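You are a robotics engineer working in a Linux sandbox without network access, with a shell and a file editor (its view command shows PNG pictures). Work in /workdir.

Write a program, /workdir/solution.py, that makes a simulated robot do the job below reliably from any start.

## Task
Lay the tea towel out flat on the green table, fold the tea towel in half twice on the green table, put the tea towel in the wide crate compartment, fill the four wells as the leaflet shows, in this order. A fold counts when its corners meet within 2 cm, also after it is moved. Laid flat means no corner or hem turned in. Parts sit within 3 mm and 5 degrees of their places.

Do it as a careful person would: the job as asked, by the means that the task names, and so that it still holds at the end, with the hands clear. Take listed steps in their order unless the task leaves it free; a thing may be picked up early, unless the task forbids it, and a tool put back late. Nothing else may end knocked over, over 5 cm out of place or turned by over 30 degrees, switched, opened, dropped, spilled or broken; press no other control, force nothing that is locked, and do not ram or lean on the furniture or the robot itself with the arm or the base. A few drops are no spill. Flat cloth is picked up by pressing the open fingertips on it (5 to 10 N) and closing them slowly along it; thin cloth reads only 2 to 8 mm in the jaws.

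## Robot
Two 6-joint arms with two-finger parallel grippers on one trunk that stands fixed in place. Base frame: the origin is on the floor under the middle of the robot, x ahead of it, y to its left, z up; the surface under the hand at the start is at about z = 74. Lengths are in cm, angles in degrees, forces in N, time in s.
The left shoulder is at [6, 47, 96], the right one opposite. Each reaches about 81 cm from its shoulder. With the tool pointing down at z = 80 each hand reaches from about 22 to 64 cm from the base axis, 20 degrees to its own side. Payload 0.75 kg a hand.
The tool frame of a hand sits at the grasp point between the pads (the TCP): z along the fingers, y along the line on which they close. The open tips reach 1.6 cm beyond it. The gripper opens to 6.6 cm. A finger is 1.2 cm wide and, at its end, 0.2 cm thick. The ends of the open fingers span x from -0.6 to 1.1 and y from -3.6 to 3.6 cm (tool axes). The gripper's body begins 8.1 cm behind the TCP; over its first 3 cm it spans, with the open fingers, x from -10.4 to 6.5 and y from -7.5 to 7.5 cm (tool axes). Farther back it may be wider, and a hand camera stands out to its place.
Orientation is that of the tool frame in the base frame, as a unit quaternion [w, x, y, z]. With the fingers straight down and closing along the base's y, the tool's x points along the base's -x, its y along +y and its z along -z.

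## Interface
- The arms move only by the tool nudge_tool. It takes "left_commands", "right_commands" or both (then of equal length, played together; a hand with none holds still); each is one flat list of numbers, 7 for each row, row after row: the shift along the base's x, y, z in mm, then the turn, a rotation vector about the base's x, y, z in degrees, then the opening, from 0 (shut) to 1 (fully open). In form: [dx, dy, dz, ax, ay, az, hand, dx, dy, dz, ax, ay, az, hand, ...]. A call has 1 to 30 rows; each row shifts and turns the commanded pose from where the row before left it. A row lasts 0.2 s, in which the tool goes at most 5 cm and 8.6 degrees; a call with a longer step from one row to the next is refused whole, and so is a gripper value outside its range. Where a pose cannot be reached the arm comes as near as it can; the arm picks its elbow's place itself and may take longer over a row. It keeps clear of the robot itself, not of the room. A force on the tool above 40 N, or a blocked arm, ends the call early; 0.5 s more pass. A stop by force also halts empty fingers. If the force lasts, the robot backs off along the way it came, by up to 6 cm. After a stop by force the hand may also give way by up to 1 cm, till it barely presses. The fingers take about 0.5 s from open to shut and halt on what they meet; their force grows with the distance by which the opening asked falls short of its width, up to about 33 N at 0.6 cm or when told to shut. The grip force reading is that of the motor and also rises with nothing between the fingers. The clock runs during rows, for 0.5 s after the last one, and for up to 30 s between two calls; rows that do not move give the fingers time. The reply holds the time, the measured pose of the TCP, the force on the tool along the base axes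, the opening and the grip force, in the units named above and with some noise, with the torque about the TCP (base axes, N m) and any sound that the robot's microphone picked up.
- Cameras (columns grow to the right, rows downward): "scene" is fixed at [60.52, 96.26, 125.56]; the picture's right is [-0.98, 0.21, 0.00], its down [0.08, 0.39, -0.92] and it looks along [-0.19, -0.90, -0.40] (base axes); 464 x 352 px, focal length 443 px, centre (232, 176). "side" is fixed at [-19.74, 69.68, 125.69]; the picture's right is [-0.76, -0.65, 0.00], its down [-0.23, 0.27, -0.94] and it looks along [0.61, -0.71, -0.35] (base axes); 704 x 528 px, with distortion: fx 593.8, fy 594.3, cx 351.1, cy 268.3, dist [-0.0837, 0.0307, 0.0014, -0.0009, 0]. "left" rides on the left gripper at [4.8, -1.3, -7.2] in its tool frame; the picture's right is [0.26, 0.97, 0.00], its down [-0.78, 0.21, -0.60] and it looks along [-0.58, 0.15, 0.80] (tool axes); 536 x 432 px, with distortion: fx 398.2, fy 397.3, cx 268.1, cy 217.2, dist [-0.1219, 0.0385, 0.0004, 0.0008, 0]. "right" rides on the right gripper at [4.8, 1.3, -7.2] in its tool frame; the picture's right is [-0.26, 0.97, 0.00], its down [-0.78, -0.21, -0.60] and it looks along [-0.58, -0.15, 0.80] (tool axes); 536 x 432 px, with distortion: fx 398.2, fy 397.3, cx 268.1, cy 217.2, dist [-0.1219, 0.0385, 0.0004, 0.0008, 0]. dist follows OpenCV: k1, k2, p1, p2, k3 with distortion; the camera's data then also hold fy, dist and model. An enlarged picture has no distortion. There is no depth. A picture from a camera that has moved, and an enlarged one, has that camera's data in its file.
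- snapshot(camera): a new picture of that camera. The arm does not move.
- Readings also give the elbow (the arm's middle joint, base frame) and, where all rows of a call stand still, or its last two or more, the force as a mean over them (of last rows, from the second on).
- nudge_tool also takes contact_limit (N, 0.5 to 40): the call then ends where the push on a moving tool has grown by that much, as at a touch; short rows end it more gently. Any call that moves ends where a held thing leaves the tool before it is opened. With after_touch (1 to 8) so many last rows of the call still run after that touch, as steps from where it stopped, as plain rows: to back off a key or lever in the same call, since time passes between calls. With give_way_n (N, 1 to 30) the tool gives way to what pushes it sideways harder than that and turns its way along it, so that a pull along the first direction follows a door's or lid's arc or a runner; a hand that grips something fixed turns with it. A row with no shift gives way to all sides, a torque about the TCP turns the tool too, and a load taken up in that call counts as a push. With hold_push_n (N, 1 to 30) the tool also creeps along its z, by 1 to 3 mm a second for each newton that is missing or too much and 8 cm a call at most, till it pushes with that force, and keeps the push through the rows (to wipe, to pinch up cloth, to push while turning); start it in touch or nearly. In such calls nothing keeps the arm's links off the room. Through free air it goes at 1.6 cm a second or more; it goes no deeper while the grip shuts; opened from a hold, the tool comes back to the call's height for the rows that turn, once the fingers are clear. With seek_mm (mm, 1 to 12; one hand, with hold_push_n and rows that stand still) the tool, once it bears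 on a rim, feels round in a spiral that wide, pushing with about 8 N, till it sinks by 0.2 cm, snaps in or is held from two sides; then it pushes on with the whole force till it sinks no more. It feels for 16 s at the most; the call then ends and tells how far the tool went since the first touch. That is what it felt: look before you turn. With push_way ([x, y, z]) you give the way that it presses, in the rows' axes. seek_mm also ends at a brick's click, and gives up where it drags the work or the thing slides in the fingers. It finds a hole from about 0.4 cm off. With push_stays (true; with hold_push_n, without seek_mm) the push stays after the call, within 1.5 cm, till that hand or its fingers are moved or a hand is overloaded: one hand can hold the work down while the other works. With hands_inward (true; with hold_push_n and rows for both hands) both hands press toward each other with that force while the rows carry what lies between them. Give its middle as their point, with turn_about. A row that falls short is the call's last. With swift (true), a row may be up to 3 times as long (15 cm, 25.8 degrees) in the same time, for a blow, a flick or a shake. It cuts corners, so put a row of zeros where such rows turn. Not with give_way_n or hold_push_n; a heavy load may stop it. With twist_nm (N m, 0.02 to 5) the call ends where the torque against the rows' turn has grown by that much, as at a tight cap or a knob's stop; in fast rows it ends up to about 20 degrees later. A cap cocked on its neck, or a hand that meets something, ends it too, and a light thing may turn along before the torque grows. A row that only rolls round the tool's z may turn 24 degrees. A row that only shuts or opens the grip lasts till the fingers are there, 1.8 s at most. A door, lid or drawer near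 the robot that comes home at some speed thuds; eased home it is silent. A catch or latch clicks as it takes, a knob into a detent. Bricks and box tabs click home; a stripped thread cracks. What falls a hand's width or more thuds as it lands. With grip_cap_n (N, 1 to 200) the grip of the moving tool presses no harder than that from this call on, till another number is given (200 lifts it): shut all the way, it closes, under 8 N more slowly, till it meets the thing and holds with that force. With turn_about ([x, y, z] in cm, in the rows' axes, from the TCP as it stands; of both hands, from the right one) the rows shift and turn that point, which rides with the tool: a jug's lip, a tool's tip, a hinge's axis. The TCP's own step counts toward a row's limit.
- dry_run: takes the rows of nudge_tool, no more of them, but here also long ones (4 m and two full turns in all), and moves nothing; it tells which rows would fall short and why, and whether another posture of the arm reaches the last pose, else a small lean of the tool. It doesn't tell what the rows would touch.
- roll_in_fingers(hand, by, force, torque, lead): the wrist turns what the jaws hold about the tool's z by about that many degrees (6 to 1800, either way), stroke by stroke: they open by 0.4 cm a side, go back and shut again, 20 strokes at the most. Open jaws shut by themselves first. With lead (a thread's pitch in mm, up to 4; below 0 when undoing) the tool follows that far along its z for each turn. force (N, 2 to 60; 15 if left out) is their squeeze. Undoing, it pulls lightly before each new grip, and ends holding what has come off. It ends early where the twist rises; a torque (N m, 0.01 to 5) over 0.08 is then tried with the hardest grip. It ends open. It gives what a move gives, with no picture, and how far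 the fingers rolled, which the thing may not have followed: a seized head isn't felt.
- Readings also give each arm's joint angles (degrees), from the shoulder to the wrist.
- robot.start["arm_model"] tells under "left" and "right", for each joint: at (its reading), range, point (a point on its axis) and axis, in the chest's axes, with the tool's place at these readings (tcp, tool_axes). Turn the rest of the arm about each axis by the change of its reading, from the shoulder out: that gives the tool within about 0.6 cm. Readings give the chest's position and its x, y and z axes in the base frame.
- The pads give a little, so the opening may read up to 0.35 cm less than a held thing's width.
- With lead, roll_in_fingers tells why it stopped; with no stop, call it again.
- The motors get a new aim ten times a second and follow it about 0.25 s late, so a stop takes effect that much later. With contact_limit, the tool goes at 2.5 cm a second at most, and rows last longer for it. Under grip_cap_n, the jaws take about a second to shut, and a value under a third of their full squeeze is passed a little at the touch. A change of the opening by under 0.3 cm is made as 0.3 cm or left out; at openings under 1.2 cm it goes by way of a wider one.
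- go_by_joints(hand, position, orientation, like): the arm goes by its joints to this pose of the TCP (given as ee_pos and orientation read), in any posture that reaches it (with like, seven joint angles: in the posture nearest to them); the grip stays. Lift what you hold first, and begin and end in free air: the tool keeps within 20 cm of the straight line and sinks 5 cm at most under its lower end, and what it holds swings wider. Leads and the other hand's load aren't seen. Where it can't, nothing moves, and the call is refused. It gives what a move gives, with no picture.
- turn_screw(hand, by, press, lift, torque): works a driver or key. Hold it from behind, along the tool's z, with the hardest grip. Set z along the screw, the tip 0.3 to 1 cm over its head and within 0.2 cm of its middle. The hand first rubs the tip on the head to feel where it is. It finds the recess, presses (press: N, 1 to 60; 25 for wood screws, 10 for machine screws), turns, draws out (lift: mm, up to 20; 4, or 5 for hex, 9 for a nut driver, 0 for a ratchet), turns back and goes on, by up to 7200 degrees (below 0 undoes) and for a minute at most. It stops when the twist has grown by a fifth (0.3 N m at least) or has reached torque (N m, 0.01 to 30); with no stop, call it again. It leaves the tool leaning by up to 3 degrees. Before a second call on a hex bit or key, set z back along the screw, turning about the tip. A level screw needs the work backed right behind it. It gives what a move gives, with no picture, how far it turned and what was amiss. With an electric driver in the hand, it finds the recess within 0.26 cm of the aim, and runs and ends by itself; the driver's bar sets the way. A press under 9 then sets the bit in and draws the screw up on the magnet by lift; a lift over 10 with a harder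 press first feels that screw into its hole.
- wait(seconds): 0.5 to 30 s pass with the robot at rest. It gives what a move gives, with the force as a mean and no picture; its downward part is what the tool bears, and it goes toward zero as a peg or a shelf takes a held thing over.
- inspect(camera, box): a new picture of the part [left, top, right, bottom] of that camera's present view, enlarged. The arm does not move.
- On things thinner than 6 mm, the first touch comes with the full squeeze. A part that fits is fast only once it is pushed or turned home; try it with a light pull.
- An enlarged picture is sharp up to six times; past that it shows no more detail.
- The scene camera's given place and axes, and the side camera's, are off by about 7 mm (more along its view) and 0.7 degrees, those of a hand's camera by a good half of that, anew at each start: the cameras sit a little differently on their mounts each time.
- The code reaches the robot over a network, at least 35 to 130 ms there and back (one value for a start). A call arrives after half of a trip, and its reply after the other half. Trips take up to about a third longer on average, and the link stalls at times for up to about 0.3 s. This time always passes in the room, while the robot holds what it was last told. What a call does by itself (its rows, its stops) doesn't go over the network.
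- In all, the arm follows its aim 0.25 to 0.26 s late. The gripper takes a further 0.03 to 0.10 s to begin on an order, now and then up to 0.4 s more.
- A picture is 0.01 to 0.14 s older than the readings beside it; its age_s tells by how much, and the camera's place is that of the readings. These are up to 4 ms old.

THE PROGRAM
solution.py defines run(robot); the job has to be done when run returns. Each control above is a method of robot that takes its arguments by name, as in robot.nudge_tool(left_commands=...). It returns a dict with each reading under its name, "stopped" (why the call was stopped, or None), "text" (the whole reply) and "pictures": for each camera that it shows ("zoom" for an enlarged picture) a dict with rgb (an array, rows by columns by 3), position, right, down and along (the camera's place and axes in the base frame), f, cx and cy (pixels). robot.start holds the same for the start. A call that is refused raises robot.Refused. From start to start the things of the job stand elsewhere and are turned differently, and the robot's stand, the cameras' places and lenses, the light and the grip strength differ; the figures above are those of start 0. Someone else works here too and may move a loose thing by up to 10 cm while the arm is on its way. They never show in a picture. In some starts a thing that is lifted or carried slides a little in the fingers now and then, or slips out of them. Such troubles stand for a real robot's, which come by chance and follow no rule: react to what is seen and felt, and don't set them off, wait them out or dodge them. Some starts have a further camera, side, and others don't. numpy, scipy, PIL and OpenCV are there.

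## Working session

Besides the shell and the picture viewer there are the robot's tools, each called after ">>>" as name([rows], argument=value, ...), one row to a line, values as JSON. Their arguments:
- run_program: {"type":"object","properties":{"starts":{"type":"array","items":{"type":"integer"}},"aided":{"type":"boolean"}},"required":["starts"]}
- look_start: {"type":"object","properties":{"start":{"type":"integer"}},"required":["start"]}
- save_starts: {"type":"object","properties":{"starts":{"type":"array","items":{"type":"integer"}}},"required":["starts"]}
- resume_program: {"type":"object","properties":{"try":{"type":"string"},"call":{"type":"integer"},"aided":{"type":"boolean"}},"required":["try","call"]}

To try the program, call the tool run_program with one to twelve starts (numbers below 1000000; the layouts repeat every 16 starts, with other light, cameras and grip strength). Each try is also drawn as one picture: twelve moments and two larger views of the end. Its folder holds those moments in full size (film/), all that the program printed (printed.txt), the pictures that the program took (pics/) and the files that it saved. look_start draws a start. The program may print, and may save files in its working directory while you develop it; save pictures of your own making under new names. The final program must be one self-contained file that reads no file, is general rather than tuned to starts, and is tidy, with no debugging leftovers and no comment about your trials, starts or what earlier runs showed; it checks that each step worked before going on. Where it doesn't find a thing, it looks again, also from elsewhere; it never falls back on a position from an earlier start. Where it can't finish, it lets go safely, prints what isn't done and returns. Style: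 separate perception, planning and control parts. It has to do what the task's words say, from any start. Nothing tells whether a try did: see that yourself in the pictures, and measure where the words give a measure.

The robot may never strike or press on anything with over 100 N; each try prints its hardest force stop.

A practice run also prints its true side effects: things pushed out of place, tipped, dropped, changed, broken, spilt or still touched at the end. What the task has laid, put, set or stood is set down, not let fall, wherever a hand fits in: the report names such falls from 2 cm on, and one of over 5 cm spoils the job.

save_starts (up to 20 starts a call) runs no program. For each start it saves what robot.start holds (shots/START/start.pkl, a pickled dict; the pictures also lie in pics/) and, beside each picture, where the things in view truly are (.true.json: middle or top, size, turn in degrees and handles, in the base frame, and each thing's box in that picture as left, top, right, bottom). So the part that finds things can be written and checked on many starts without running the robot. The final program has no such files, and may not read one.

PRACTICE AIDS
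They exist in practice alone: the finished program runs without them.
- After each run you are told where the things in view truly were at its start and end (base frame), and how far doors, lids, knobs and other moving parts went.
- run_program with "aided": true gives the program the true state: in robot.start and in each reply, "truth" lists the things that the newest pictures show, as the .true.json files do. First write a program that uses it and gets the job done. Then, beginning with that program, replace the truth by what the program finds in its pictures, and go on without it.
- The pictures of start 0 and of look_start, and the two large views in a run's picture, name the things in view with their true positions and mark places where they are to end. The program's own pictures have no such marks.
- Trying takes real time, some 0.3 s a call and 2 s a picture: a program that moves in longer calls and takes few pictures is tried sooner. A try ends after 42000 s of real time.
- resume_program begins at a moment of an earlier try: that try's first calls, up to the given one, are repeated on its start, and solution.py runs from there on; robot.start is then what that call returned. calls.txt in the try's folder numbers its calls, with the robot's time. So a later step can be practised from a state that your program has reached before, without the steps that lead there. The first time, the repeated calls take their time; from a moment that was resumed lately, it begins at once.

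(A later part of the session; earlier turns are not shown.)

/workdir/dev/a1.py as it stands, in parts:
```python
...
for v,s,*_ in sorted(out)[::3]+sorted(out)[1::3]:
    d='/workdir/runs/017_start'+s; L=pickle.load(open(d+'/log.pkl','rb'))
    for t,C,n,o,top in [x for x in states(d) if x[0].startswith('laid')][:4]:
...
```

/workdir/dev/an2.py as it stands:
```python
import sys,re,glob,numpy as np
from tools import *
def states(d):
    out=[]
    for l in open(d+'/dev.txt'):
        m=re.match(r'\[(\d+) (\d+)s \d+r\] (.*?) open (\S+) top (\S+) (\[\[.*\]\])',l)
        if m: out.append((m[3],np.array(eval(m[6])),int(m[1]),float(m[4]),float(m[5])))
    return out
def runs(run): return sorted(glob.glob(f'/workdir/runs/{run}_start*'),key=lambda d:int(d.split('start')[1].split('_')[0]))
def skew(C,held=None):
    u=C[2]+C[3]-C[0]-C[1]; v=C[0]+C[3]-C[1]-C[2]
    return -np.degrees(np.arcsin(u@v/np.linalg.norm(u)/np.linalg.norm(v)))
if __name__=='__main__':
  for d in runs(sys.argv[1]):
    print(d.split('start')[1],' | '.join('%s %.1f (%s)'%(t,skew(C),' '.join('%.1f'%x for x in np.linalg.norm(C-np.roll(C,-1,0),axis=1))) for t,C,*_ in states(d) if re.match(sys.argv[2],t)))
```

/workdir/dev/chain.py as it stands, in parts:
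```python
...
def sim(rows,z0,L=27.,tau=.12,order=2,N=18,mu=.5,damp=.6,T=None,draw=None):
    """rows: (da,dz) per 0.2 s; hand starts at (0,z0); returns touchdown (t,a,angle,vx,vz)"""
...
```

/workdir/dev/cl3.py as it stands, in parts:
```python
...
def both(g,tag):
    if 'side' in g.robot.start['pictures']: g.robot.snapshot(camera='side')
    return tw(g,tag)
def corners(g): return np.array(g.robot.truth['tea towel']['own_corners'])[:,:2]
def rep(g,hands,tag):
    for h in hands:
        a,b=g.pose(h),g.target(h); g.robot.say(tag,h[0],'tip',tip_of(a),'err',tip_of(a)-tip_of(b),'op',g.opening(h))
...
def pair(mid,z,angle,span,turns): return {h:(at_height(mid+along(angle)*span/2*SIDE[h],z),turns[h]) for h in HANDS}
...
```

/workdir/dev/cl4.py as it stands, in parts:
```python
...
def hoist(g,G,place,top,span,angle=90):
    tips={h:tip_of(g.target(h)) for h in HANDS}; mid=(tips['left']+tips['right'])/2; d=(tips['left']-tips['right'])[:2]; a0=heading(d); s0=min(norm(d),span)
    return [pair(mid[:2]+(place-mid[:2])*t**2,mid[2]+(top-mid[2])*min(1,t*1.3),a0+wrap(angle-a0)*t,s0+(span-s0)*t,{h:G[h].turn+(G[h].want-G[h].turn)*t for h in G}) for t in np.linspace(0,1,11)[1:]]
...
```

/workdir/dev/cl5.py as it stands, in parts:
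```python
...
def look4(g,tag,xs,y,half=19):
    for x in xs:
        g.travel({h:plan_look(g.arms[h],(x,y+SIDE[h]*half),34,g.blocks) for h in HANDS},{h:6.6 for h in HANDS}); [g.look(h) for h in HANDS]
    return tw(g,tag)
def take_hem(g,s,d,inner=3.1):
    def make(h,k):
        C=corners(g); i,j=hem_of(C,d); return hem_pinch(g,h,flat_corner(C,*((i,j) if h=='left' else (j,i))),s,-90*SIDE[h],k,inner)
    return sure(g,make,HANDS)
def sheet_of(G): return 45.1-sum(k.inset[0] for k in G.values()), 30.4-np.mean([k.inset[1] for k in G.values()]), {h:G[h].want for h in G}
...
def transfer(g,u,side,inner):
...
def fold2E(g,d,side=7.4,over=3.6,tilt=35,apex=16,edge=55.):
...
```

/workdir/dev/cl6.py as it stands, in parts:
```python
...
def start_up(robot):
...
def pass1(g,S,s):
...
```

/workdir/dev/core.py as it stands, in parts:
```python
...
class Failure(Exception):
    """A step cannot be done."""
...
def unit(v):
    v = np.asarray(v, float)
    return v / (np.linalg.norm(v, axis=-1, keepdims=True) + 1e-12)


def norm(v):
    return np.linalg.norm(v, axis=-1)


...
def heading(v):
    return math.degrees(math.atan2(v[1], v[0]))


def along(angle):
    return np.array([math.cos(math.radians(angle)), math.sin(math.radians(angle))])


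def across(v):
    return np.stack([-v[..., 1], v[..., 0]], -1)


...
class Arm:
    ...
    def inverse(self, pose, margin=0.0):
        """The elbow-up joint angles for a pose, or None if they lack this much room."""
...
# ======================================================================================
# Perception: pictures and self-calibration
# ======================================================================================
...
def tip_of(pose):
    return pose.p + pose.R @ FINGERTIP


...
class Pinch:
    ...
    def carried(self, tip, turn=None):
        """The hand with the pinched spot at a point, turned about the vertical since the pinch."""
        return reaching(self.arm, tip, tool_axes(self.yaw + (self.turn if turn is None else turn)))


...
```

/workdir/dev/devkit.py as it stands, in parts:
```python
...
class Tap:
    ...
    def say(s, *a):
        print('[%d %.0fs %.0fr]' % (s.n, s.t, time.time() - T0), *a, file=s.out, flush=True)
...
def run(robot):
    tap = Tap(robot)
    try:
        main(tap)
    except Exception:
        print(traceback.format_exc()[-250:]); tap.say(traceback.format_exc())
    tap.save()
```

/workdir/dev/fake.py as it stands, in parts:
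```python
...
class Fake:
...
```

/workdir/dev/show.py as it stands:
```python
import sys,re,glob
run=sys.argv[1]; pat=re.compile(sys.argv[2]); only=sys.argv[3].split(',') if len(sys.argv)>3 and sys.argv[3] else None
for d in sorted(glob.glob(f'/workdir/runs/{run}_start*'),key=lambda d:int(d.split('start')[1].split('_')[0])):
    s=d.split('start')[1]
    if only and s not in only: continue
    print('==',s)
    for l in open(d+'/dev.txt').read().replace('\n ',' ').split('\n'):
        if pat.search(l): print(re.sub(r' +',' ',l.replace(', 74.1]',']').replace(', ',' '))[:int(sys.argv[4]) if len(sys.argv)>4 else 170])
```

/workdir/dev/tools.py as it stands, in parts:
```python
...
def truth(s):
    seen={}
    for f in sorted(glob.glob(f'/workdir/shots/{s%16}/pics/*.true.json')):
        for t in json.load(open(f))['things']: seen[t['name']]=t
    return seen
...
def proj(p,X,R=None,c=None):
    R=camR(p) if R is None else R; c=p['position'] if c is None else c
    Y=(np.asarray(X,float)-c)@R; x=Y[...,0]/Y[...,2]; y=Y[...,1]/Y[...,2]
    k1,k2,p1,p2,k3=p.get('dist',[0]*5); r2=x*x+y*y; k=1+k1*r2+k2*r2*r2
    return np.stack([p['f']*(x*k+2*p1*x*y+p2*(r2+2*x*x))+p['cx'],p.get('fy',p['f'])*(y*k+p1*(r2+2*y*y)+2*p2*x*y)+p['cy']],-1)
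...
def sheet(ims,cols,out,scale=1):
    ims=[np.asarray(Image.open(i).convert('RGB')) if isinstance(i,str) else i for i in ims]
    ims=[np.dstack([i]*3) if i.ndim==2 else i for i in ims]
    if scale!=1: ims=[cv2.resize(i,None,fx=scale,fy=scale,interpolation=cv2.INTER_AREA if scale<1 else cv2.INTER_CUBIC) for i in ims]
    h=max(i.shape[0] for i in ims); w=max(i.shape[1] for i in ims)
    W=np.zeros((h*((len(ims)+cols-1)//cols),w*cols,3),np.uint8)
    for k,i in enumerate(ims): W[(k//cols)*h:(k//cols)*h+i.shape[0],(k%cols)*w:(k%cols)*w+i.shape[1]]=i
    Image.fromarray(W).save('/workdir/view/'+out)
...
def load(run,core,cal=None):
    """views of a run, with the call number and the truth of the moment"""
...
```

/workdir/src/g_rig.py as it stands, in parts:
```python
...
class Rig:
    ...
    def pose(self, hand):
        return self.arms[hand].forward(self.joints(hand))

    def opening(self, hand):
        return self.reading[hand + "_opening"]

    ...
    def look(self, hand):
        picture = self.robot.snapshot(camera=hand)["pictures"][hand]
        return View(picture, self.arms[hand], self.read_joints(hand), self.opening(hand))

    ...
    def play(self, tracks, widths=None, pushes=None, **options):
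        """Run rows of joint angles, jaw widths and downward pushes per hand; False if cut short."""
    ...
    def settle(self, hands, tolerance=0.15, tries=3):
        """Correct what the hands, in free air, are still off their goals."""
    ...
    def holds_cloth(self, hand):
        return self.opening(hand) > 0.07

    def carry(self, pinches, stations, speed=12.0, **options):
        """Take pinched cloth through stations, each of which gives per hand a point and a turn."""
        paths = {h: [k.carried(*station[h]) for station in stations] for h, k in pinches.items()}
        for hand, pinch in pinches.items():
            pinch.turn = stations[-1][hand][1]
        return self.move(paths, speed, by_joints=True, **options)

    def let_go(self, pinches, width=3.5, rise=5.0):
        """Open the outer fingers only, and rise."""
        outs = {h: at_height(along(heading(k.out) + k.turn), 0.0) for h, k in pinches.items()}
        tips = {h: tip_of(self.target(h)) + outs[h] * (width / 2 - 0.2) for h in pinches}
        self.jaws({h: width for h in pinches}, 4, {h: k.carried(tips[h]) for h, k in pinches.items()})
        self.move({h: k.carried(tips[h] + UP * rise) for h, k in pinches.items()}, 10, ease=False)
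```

View /workdir/view/a.png

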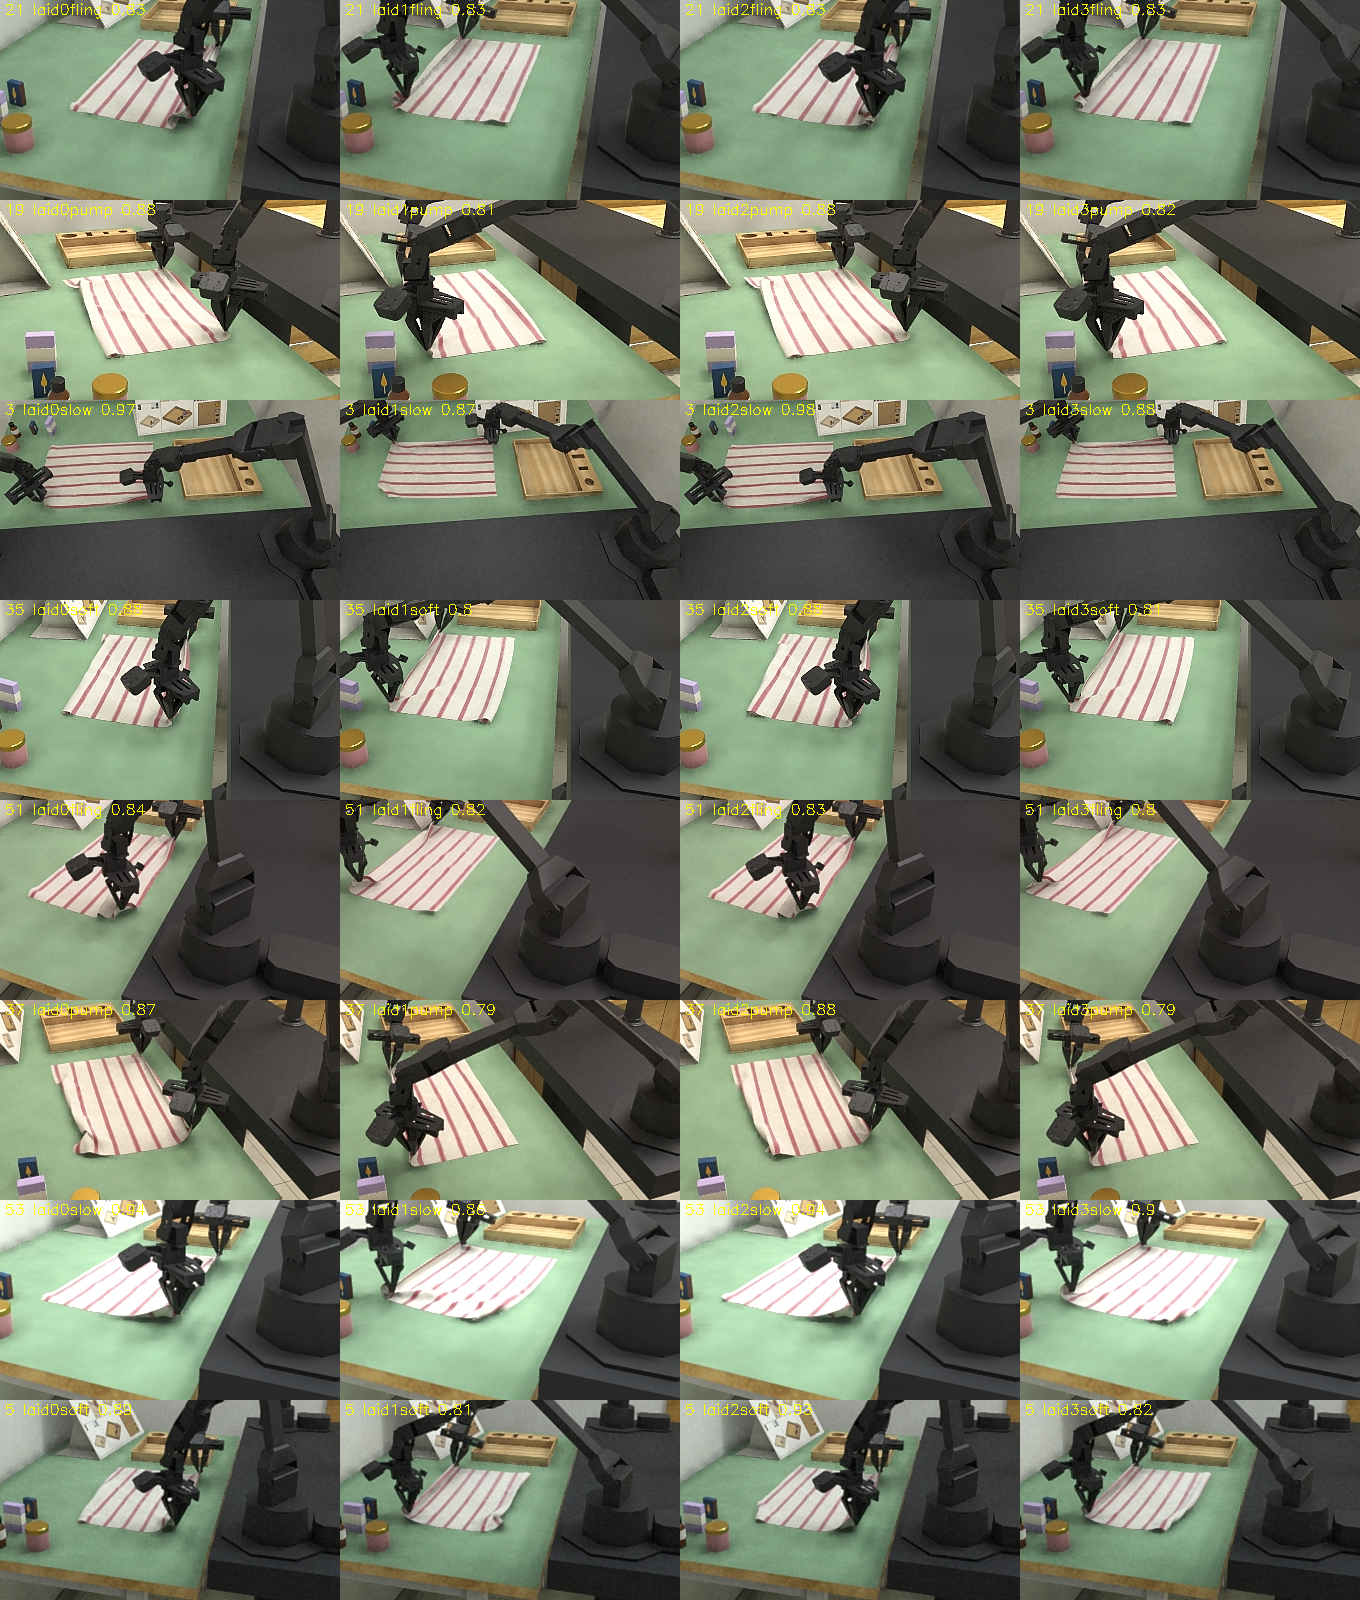

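```bash
cd /workdir/dev; cat > a2.py <<'E'
from an2 import *
import core
ims=[]
for s in ('53','83','19','37'):
    d='/workdir/runs/017_start'+s; L=pickle.load(open(d+'/log.pkl','rb'))
    for t,C,n,o,top in [x for x in states(d) if x[0] in('hung',)][:4]:
        p=L[n][2]['pictures']['scene']; u=proj(p,(C[0]+C[3]*2)/3+[0,0,5]).astype(int); x0=np.clip(u[0]-65,0,464-130); y0=np.clip(u[1]-60,0,352-110)
        im=cv2.resize(np.ascontiguousarray(p['rgb'][y0:y0+110,x0:x0+130]),None,fx=3,fy=3,interpolation=cv2.INTER_CUBIC); cv2.putText(im,f'{s} {t} {n}',(4,14),0,.5,(255,255,0),1); ims.append(im)
        print(s,n,C[[0,3]].ravel(),C[[1,2]].ravel())
sheet(ims,4,'a.png')
E
python3 a2.py
```

```text
53 50 [ 59.6 -10.8  75.2  65.6  33.5  76.5] [ 60.2  -8.7 102.9  60.9  32.3 106.7]
53 58 [ 24.2 -11.3  75.5  30.6  32.9  75.9] [ 25.4  -9.7 103.9  26.6  32.3 106.8]
53 66 [ 59.8 -10.6  74.9  63.3  34.6  75.9] [ 60.2  -8.6 102.6  61.1  32.4 106.2]
53 74 [ 23.6 -11.3  75.4  31.7  33.1  76.2] [ 25.4  -9.8 103.8  26.6  32.3 106.8]
83 76 [ 63.2 -11.3  75.6  64.5  33.1  76.7] [ 61.8 -10.3 103.   62.1  31.5 104.2]
83 84 [ 26.4 -10.9  75.   28.6  33.9  76.1] [ 26.7 -10.1 103.6  27.3  32.  104. ]
83 92 [ 61.6 -11.   75.   64.6  33.5  76.7] [ 61.9 -10.3 102.6  62.4  31.4 104.2]
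83 100 [ 26.2 -10.9  75.2  28.   33.9  76.2] [ 26.9 -10.  103.8  27.3  32.2 104. ]
19 60 [ 50.  -12.   74.9  49.1  31.1  74.1] [ 47.8 -10.3 102.9  48.4  32.  103.5]
19 68 [ 41.8 -12.1  74.8  38.7  31.7  74.5] [ 40.8 -10.3 103.4  41.4  32.1 103.4]
19 76 [ 49.2 -12.3  75.1  51.5  32.8  74.1] [ 47.7 -10.5 102.9  48.3  32.  103.2]
19 84 [ 41.8 -12.   74.9  41.4  32.2  74.1] [ 40.8 -10.4 103.4  41.4  32.1 103.4]
37 51 [ 48.5 -10.5  74.8  46.8  32.9  74.6] [ 45.9  -9.6 102.4  47.9  32.9 105.9]
37 59 [ 41.5 -11.9  75.1  42.4  32.9  74.2] [ 39.2 -10.  103.5  41.4  33.5 105.7]
37 67 [ 48.8 -11.7  75.1  48.8  33.4  74.6] [ 46.   -9.9 102.6  48.2  33.2 105.6]
37 75 [ 41.  -11.9  74.9  42.   33.   74.3] [ 39.  -10.2 103.3  41.3  33.4 105.5]
```

View /workdir/view/a.png

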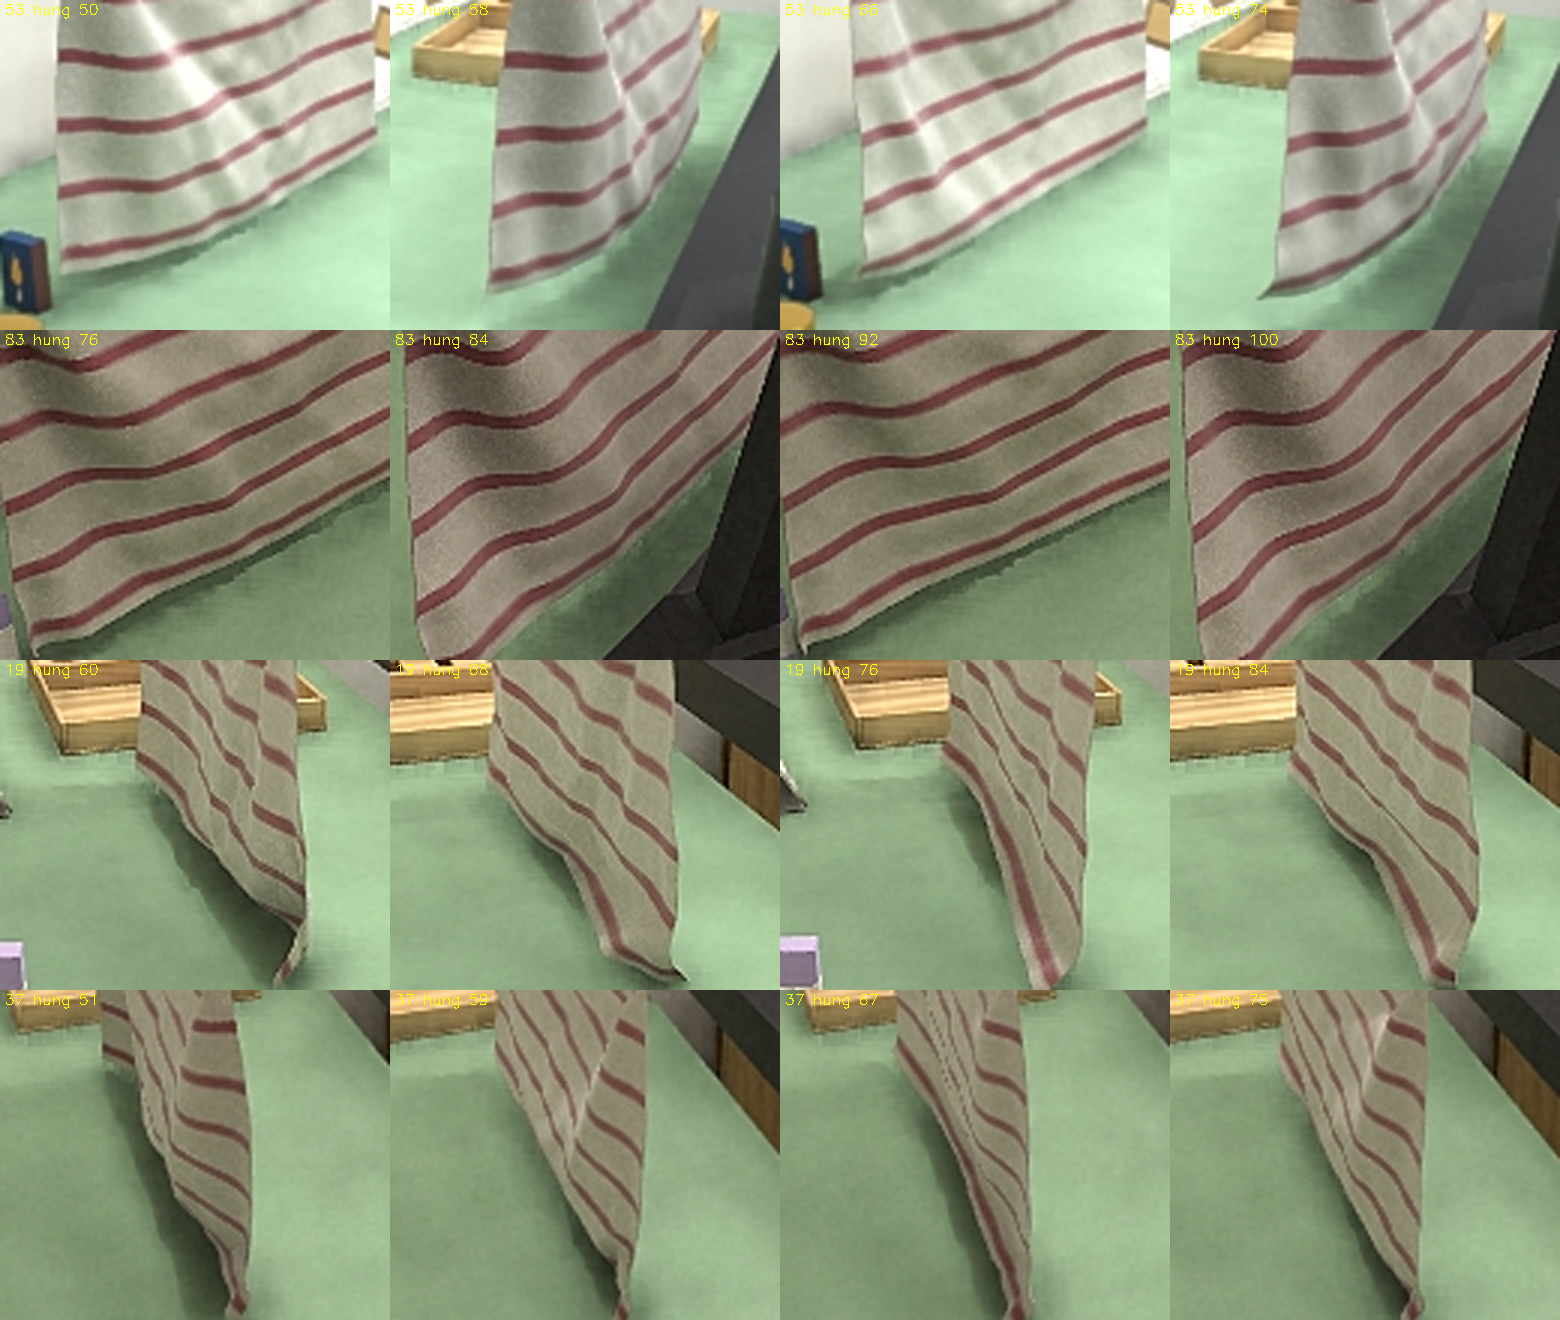

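```bash
cd /workdir/dev; cat > a3.py <<'E'
from chain import *
def rows_of(P,speed,calm=True):
    P=np.array(P,float); s=np.r_[0,np.cumsum(np.linalg.norm(np.diff(P,axis=0),axis=1))]; t=np.linspace(0,s[-1],int(np.ceil(s[-1]/speed/.2))+1)[1:]
    if calm: t=np.pad(t,3,constant_values=(0,s[-1]))
    w=np.ones(4)/4 if calm else np.ones(1)
    Q=np.array([np.convolve(np.interp(t,s,p),w,'valid') for p in P.T]).T
    return np.diff(np.vstack([P[0],Q]),axis=0),P[0,1]
V={'old':rows_of([(0,.8),(9,-4.2),(19,-16.7)],12),'shallow':rows_of([(0,1.8),(14,-1.8),(19,-6),(26,-16)],14),'mid':rows_of([(0,2.2),(4,1.3),(12,-2.5),(22,-15)],14),
 'midraw':rows_of([(0,2),(4,1.3),(12,-2.5),(22,-15)],18,False),'quick':([(4.6,-1),(4.4,-2),(3.6,-3.2),(3,-3.7),(3,-3.7),(3,-3)],1.8),
 'soft':([(-3.5,.5),(-3.5,0),(3.6,-2.8),(3.2,-3.5),(3,-3.7),(3,-3.7),(3,-3)],2),'soft2':([(-4.5,0),(-4.5,0),(3,-2),(3.4,-3.4),(3,-3.7),(3,-3.7),(3,-3)],2),'soft3':([(-4.5,0),(-4.5,0),(4,-2.5),(4,-2.7),(3.4,-3.4),(3,-3.7),(3,-3)],2)}
for n,(rows,c) in V.items():
    out=[sim(rows,28.5+c,L,tau) for tau,L in((.12,28.5),(.2,28.5),(.15,27),(.15,29.3))]
    print(n,*[np.round(o[0][1:5],0) for o in out],'end',out[0][1][-1].round(1),out[0][1][0].round(1),'back',round(out[0][3],1))
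E
python3 a3.py
```

```text
old [ 1.  1.  7. -5.] [ 1.  2.  6. -5.] [ 4.  1. 12. -8.] [ 0.  0.  0. -2.] end [2. 0.] [19.  11.8] back 0
shallow [ 7. -0. 15. -5.] [ 7.  1. 15. -5.] [12.  0. 12. -7.] [ 3.  1. 13. -5.] end [9.5 0. ] [26.  12.5] back 0
mid [ 6. -0. 13. -7.] [ 6.  1. 13. -7.] [10. -0. 11. -9.] [ 4.  2. 13. -6.] end [7.7 0. ] [22.  13.5] back 0
midraw [ 7. -7. 35. -8.] [ 7. -2. 28. -8.] [12. -3. 13. -9.] [  3.  10.  34. -10.] end [9.4 0. ] [22.  13.5] back 0
quick [  3.  22.  48. -19.] [  3.  13.  39. -15.] [  8.  -4.  49. -16.] [ 1. 19. 15. -7.] end [8. 0.] [21.6 13.7] back 0
soft [-11.  44.  38. -28.] [-10.  30.  22. -20.] [ -8.  26.  61. -35.] [-12.  27. -10.  -6.] end [-4.5  0. ] [ 8.8 14.3] back -12.4
soft2 [-14.  42.  53. -39.] [-13.  29.  32. -24.] [-11.  21.  68. -35.] [-15.  41.  25. -21.] end [-5.6  0. ] [ 6.4 14.7] back -16.1
soft3 [-12.  44.  67. -45.] [-12.  31.  42. -26.] [ -9.  20.  79. -36.] [-14.  44.  39. -26.] end [-2.2  0. ] [ 8.4 15.2] back -15.8
```

```bash
cd /workdir/dev; python3 show.py 015 'edge grip' '' 150 | grep -v == ; cat > a4.py <<'E'
from an2 import *
ims=[]
for s in ('3','21','53','69'):
    d='/workdir/runs/016_start'+s; L=pickle.load(open(d+'/log.pkl','rb'))
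    for t,C,n,o,top in [x for x in states(d) if x[0] in('over0','held1')]:
        for i in (n-2,n-1):
            h=L[i][1]['camera']; im=np.ascontiguousarray(L[i][2]['pictures'][h]['rgb']).copy(); cv2.putText(im,f'{s} {t} {h} {L[n-3][2][h+"_opening"]}',(4,24),0,.8,(255,255,0),2); ims.append(im)
sheet(ims,4,'a.png',.75)
E
python3 a4.py
```

```text
[121 210s 1506r] edge grip l tip [37.6 55.89 74.53] err [ 0.06 -0.01 0.23] op 0.24
[116 197s 1319r] edge grip l tip [36.69 55.81 74.47] err [ 0.01 -0.09 0.17] op 0.26
[107 182s 1346r] edge grip l tip [34.42 56.15 74.38] err [0.12 0.25 0.08] op 0.36
[134 214s 1445r] edge grip l tip [34.75 56.18 74.28] err [ 0.08 0.28 -0.02] op 0.28
[119 204s 1432r] edge grip l tip [33.38 56.09 74.32] err [0.17 0.19 0.02] op 0.36
[115 187s 1301r] edge grip l tip [37.34 55.7 74.58] err [-0.01 -0.2 0.28] op 0.22
[121 200s 1355r] edge grip l tip [33.89 55.8 74.27] err [-0.05 -0.1 -0.03] op 0.0
[124 200s 1359r] Traceback (most recent call last): File "solution.py" line 718 in run main(tap) ~~~~^^^^^ File "solution.py" line 900 in main u=fold2
<run_path>.Failure: no edge grip
```

View /workdir/view/a.png

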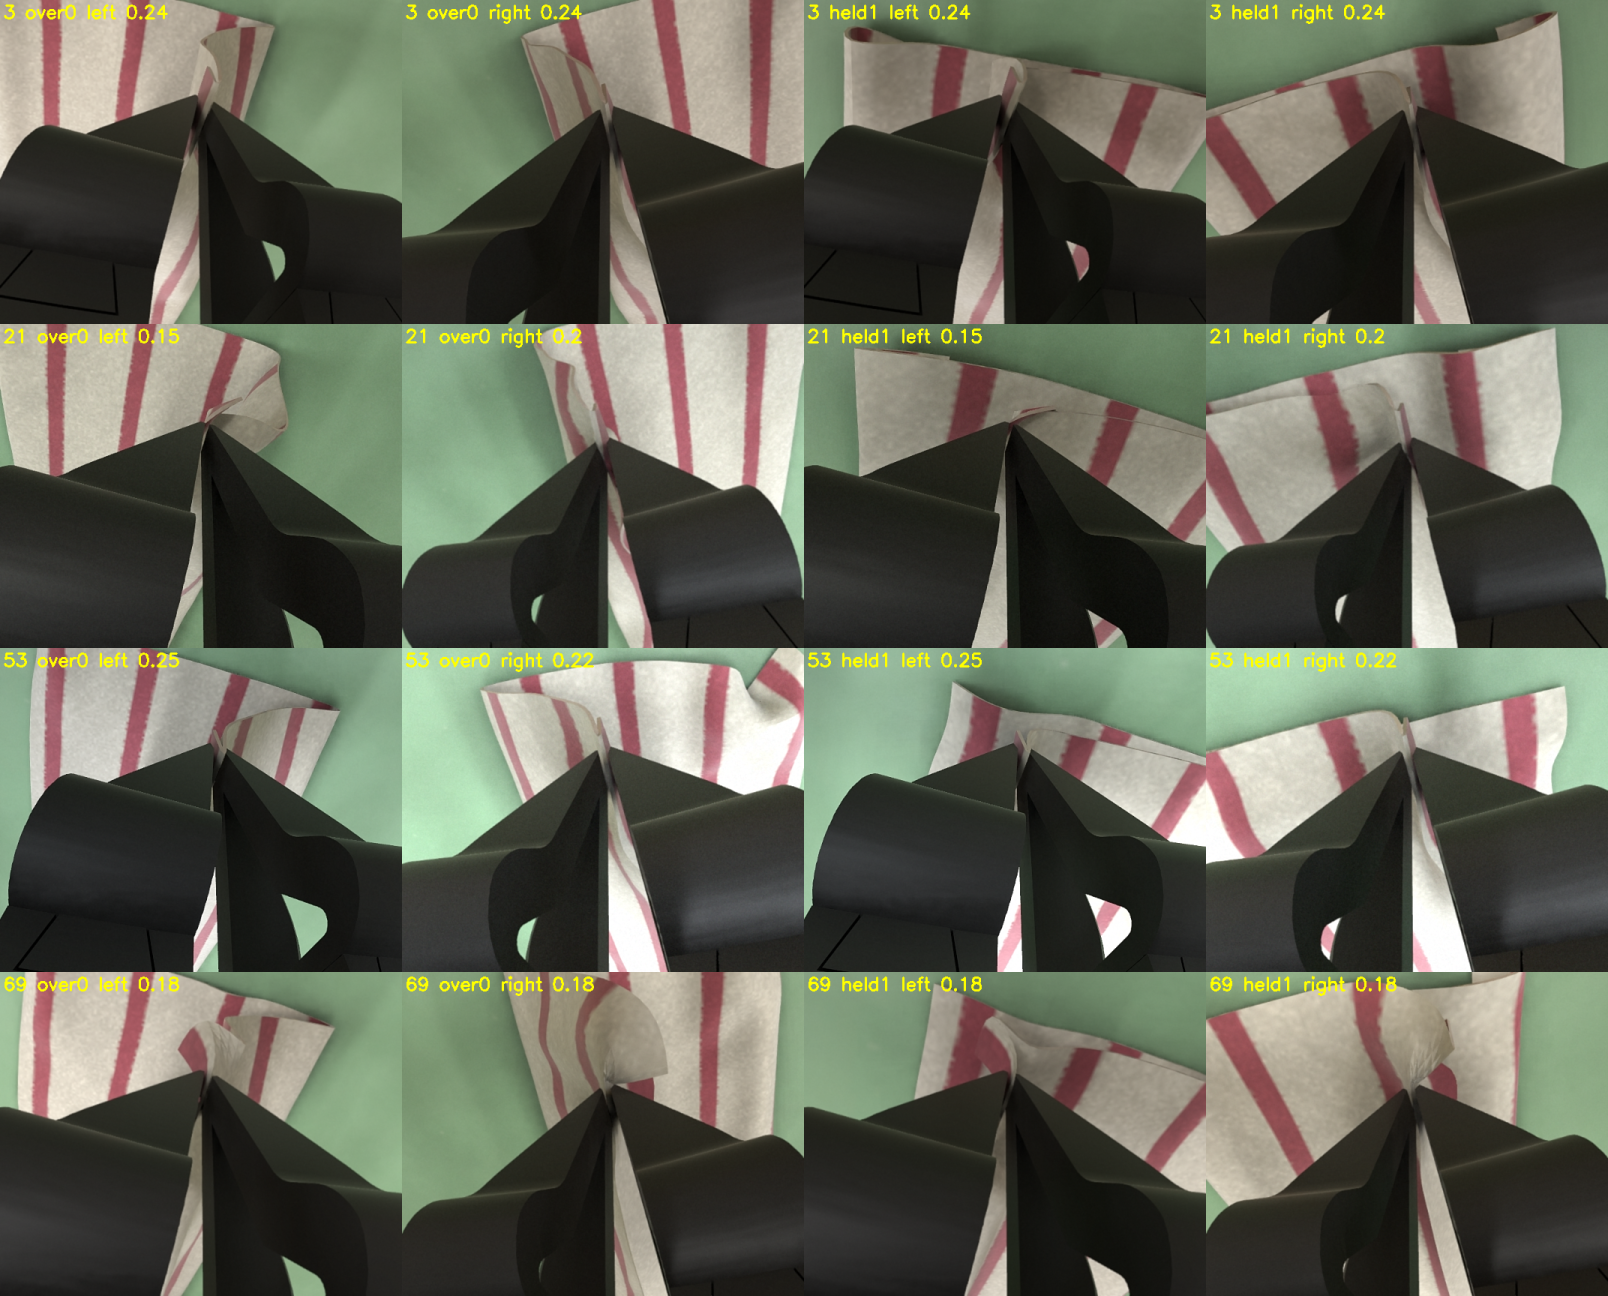

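```bash
cd /workdir/dev; cat > a5.py <<'E'
from an2 import *
for d in runs('016'):
    S={t:C for t,C,n,o,top in states(d)}; txt=open(d+'/dev.txt').read()
    if 'FOLD1' not in S: continue
    tips=re.findall(r'down (\w) tip \[(.*?)\] .* op (\S+)',txt); s=re.search(r"'s': (\S+),",txt)[1]
    for h,p,op in tips:
        p=np.array(p.split(),float); i,j=(2,3) if h=='l' else (1,0)
        print(d.split('start')[1],s,h,op,'held',(S['held1'][i]-p).round(1),'after',(S['FOLD1'][i]-p).round(1),'z',S['FOLD1'][i][2],'bottom x',[round(S[k][j][0]-p[0],1) for k in('flipped','over0','over','held1','FOLD1')])
E
python3 a5.py
```

```text
3 1.7 l 0.24 held [0.6 1.4 0.1] after [-1.6  1.1  0.3] z 75.3 bottom x [np.float64(-2.9), np.float64(-2.9), np.float64(-2.9), np.float64(-3.2), np.float64(-3.2)]
3 1.7 r 0.24 held [-0.  -1.6  0. ] after [-0.8 -1.7 -0.9] z 74.3 bottom x [np.float64(-3.0), np.float64(-3.0), np.float64(-3.0), np.float64(-3.0), np.float64(-3.5)]
5 1.7 l 0.26 held [-0.8  1.3  0.8] after [-1.7  0.8  0.2] z 75.2 bottom x [np.float64(-2.7), np.float64(-2.7), np.float64(-2.7), np.float64(-2.7), np.float64(-3.4)]
5 1.7 r 0.31 held [-0.6 -1.5  0.8] after [-1.3 -1.2  0.8] z 75.8 bottom x [np.float64(-2.7), np.float64(-2.7), np.float64(-2.7), np.float64(-3.3), np.float64(-3.6)]
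19 2.4 l 0.21 held [0.1 2.4 0. ] after [-0.8  1.6 -1. ] z 74.1 bottom x [np.float64(-2.8), np.float64(-2.9), np.float64(-2.9), np.float64(-2.9), np.float64(-4.3)]
19 2.4 r 0.23 held [-0.3 -2.8 -1.1] after [-2.2 -2.  -1. ] z 74.3 bottom x [np.float64(-2.1), np.float64(-2.2), np.float64(-2.2), np.float64(-2.6), np.float64(-2.6)]
21 2.4 l 0.15 held [ 0.3  1.5 -0.6] after [-1.   1.5  0.5] z 75.6 bottom x [np.float64(-3.3), np.float64(-3.3), np.float64(-3.3), np.float64(-3.3), np.float64(-3.3)]
21 2.4 r 0.2 held [-0.5 -1.8 -0.2] after [-1.6 -1.9 -0.7] z 74.3 bottom x [np.float64(-2.8), np.float64(-2.8), np.float64(-2.8), np.float64(-2.8), np.float64(-3.1)]
35 3.1 l 0.2 held [ 7.5  0.7 -0.3] after [ 7.5  0.7 -0.4] z 74.5 bottom x [np.float64(-2.0), np.float64(0.7), np.float64(0.4), np.float64(-1.0), np.float64(-1.0)]
35 3.1 r 0.32 held [ 0.  -3.   1.1] after [-0.7 -3.4 -0.9] z 74.3 bottom x [np.float64(-3.4), np.float64(-5.4), np.float64(-5.5), np.float64(-5.2), np.float64(-5.2)]
37 3.1 l 0.21 held [-2.5  1.4  0.2] after [-3.5  1.7  1.2] z 76.2 bottom x [np.float64(-3.4), np.float64(-3.4), np.float64(-3.4), np.float64(-3.4), np.float64(-4.5)]
37 3.1 r 0.18 held [-1.1 -1.9 -0.6] after [-2.4 -1.9 -0.4] z 74.7 bottom x [np.float64(-2.7), np.float64(-2.7), np.float64(-2.7), np.float64(-3.1), np.float64(-3.1)]
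53 1.7 l 0.25 held [-1.   1.1 -0.2] after [-1.4  1.1 -0.6] z 74.5 bottom x [np.float64(-3.7), np.float64(-3.7), np.float64(-3.7), np.float64(-3.7), np.float64(-3.8)]
53 1.7 r 0.22 held [-0.5 -1.6 -0.1] after [-1.2 -1.6 -0.9] z 74.2 bottom x [np.float64(-3.5), np.float64(-3.5), np.float64(-3.5), np.float64(-5.9), np.float64(-5.9)]
67 2.4 l 0.19 held [0.4 1.1 1.7] after [-1.8  1.   0.9] z 75.9 bottom x [np.float64(-2.7), np.float64(-2.7), np.float64(-2.7), np.float64(-2.7), np.float64(-2.7)]
67 2.4 r 0.24 held [-0.1 -2.2  0.7] after [-2.5 -2.1 -0.6] z 74.6 bottom x [np.float64(-2.7), np.float64(-2.8), np.float64(-2.8), np.float64(-2.7), np.float64(-2.7)]
69 2.4 l 0.18 held [-2.1  0.6 -0.8] after [-2.3  1.7 -0.7] z 74.3 bottom x [np.float64(-3.6), np.float64(-3.6), np.float64(-3.6), np.float64(-4.0), np.float64(-4.0)]
69 2.4 r 0.18 held [-1.8 -2.7  0.1] after [-1.3 -2.7 -0.7] z 74.4 bottom x [np.float64(-1.5), np.float64(-1.5), np.float64(-1.5), np.float64(-2.8), np.float64(-3.2)]
83 3.1 l 0.23 held [-3.1  4.  -0.8] after [-3.1  4.1 -0.8] z 74.1 bottom x [np.float64(15.1), np.float64(6.5), np.float64(2.5), np.float64(-0.9), np.float64(-1.6)]
83 3.1 r 0.23 held [-2.8 -1.6 -0.8] after [-3.  -1.5 -0.8] z 74.1 bottom x [np.float64(14.8), np.float64(7.0), np.float64(3.2), np.float64(-0.2), np.float64(-1.4)]
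85 3.1 l 0.22 held [-1.2  2.9  0.2] after [-3.2  2.4 -0.6] z 74.6 bottom x [np.float64(-3.8), np.float64(-3.8), np.float64(-3.8), np.float64(-3.5), np.float64(-3.5)]
85 3.1 r 0.22 held [-1.9 -3.5  1. ] after [-3.3 -3.7 -0.2] z 74.8 bottom x [np.float64(-2.4), np.float64(-2.4), np.float64(-2.4), np.float64(-2.5), np.float64(-2.5)]
```

```bash
cd /workdir; cat > dev/cl7.py <<'E'
LAYS={'shallow':(-2,14,[(0,1.8),(14,-1.8),(19,-6),(26,-14.5)]),'mid':(-1,14,[(0,2.2),(4,1.3),(12,-2.5),(22,-14.5)]),
      'quick':(-1,0,[(0,1.8),(4.6,-1),(4.4,-2),(3.6,-3.2),(3,-3.7),(3,-3.7),(3,-2.7)]),'soft2':(12,0,[(0,2.2),(-4.5,0),(-4.5,0),(3,-2),(3.4,-3.4),(3,-3.7),(3,-3.7),(3,-3.7)])}
def cast(g,G,x,y,d,kind,taut,H=28.8):
    span,L,T=sheet_of(G); ahead,speed,P=LAYS[kind]; P=np.array(P,float) if speed else np.cumsum(P,0); P=P+[ahead,H]
    at=lambda a,z:pair(np.array([x+d*a,y]),74+z,90,span+taut,T)
    g.carry(G,hoist(g,G,np.array([x+d*max(ahead,10),y]),74+H+3,span+taut)+[at(*P[0])],16,calm=True); tw(g,'hung')
    if speed: g.carry(G,[at(*p) for p in P[1:]],speed,calm=True)
    else: g.play({h:[g.arms[h].inverse(k.carried(*at(*p)[h]),-3) for p in P[1:]] for h,k in G.items()})
    return at,P[-1,0]
def offs(g,G,d,tag):
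    C=both(g,tag); g.robot.say('OFF',tag,*[round(float(d*(tip_of(g.pose(h))[0]-C[i,0])),1) for h,i in(('left',3),('right',0))],[g.opening(h) for h in G]); return C
def fold1(g,s,kind,taut,more,e,y=13.5):
    G=take_hem(g,s,1,3.2); g.settle(G,.3,1); [g.look(h) for h in G]; tw(g,'gripped'); span,L,T=sheet_of(G)
    at,a=cast(g,G,28.5,y,1,kind,taut); g.carry(G,[at(a+1,12.5)],10); C=offs(g,G,1,'flipped'+kind)
    def arc(C,angle,r,z=None,sp=0):
        l,rr=C[3],C[0]; u=unit(l-rr); b=-across(u); phi=np.clip(heading(u)-90,-6,6); foot=rr+u*(y-rr[1])/u[1]
        a,h=along(angle)*r; mid=np.array([foot[0]+15,y])-b*(.1+a)
        return pair(mid,74.3+(h if z is None else z),90+phi,span+sp,{h:T[h]+phi for h in T})
    g.carry(G,[arc(C,100,13),arc(C,72,13)],10); [g.look(h) for h in G]; C=tw(g,'over0')
    g.carry(G,[arc(C,72,14.2+more),arc(C,55,14+more),arc(C,35,13.7)],8); [g.look(h) for h in G]; C=tw(g,'over')
    g.carry(G,[arc(C,15,14.8-e),arc(C,0,14.8-e,.7)],7); rep(g,G,'down'); [g.look(h) for h in G]; tw(g,'held1')
    g.let_go(G,rise=7); C=look4(g,'FOLD1',(39,),y); g.robot.say('GAP1',C[2]-C[3],C[1]-C[0])
E
cat > dev/e16.py <<'E'
def main(robot):
    g,S,K=start_up(robot); kinds=list(LAYS); taut=(0,1.5)[K//2%2]; more=(0,.5)[K%2]; e=1.5; o=K//4+K%2*2; robot.say('variant',dict(taut=taut,more=more)); G=pass1(g,S,2.2); y=12
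    for i in range(7):
        d=1 if i%2 else -1; k=kinds[(i//2+o+i%2)%4]
        at,a=cast(g,G,45.5-d*17,y,d,k,taut); D=31.5
        g.carry(G,[at(max(a+1,D-4),6),at(D-1,2),at(D,1.2)],12); offs(g,G,d,f'laid{i}{k}')
        if not all(g.holds_cloth(h) for h in G): raise Failure('lost')
    span,L,T=sheet_of(G); g.carry(G,[pair(np.array([31,y]),75.1,90,span,T)],8); g.let_go(G); look4(g,'lay',(56,33),y); robot.say('FLAT CALL',robot.n)
    fold1(g,1.7,kinds[o%4],taut*.6,more,e); robot.say('FOLD1 CALL',robot.n); C=corners(g)
    if max(norm(C[1]-C[0]),norm(C[2]-C[3]))>3.5: return
    u=fold2E(g,1); robot.say('FOLD2 CALL',robot.n); transfer(g,u,(7.4,5.)[K%2],(3.6,4.2)[K//2%2])
E
dev/build.sh dev/devkit.py dev/cals2.py dev/cl3.py dev/cl4.py dev/cl5.py dev/cl6.py dev/cl7.py dev/e16.py; cd dev; cat > t9.py <<'E'
from fake import *
import os,time
for n in map(int,sys.argv[1:]):
    os.makedirs(f'/tmp/start{n}',exist_ok=True); os.chdir(f'/tmp/start{n}'); t0=time.time()
    f=Fake(n%16); sol.np.set_printoptions(precision=2)
    def tw(g,tag):
        x=36; T=g.robot.truth['tea towel']; C={'let go':[(59,-10),(29,-10),(31,17),(53,0)],'lay':[(59,-10.5),(29,-10.5),(29,34.5),(59,34.5)],'flipped':[(x,-10),(x,-10),(x+1,35),(x+1,35)],'overhang':[(30,13.6)]*2+[(30,58)]*2,'FOLD2':[(30,13.6)]*4,'SKID':[(33.5,-9)]*4}.get(tag[:7] if 'flipped' in tag else tag)
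        if C: g.robot.truth['tea towel']=dict(T,own_corners=[list(c)+[74] for c in C],corners=[[30,-9,74],[52,-9,74],[52,6,74],[30,6,74]])
        return np.array(g.robot.truth['tea towel']['own_corners'],float)[:,:2]
    sol.tw=tw; sol.run(f); print(n,f.t,time.time()-t0)
E
python3 t9.py 3 5 19 21 35 37 67 69 2>&1 | tail -20; tail -3 /tmp/start21/dev.txt | cut -c1-200
```

```text
3 374.19999999999993 2.751206398010254
5 348.00000000000006 2.843630790710449
19 373.19999999999993 3.143259048461914
21 348.0 2.9434540271759033
35 373.9999999999999 2.967878818511963
37 347.8 2.862588405609131
67 373.9999999999999 3.2737157344818115
69 348.20000000000005 3.7127416133880615
 [0. 0.]
 [0. 0.]
 [0. 0.]] 0.0
```

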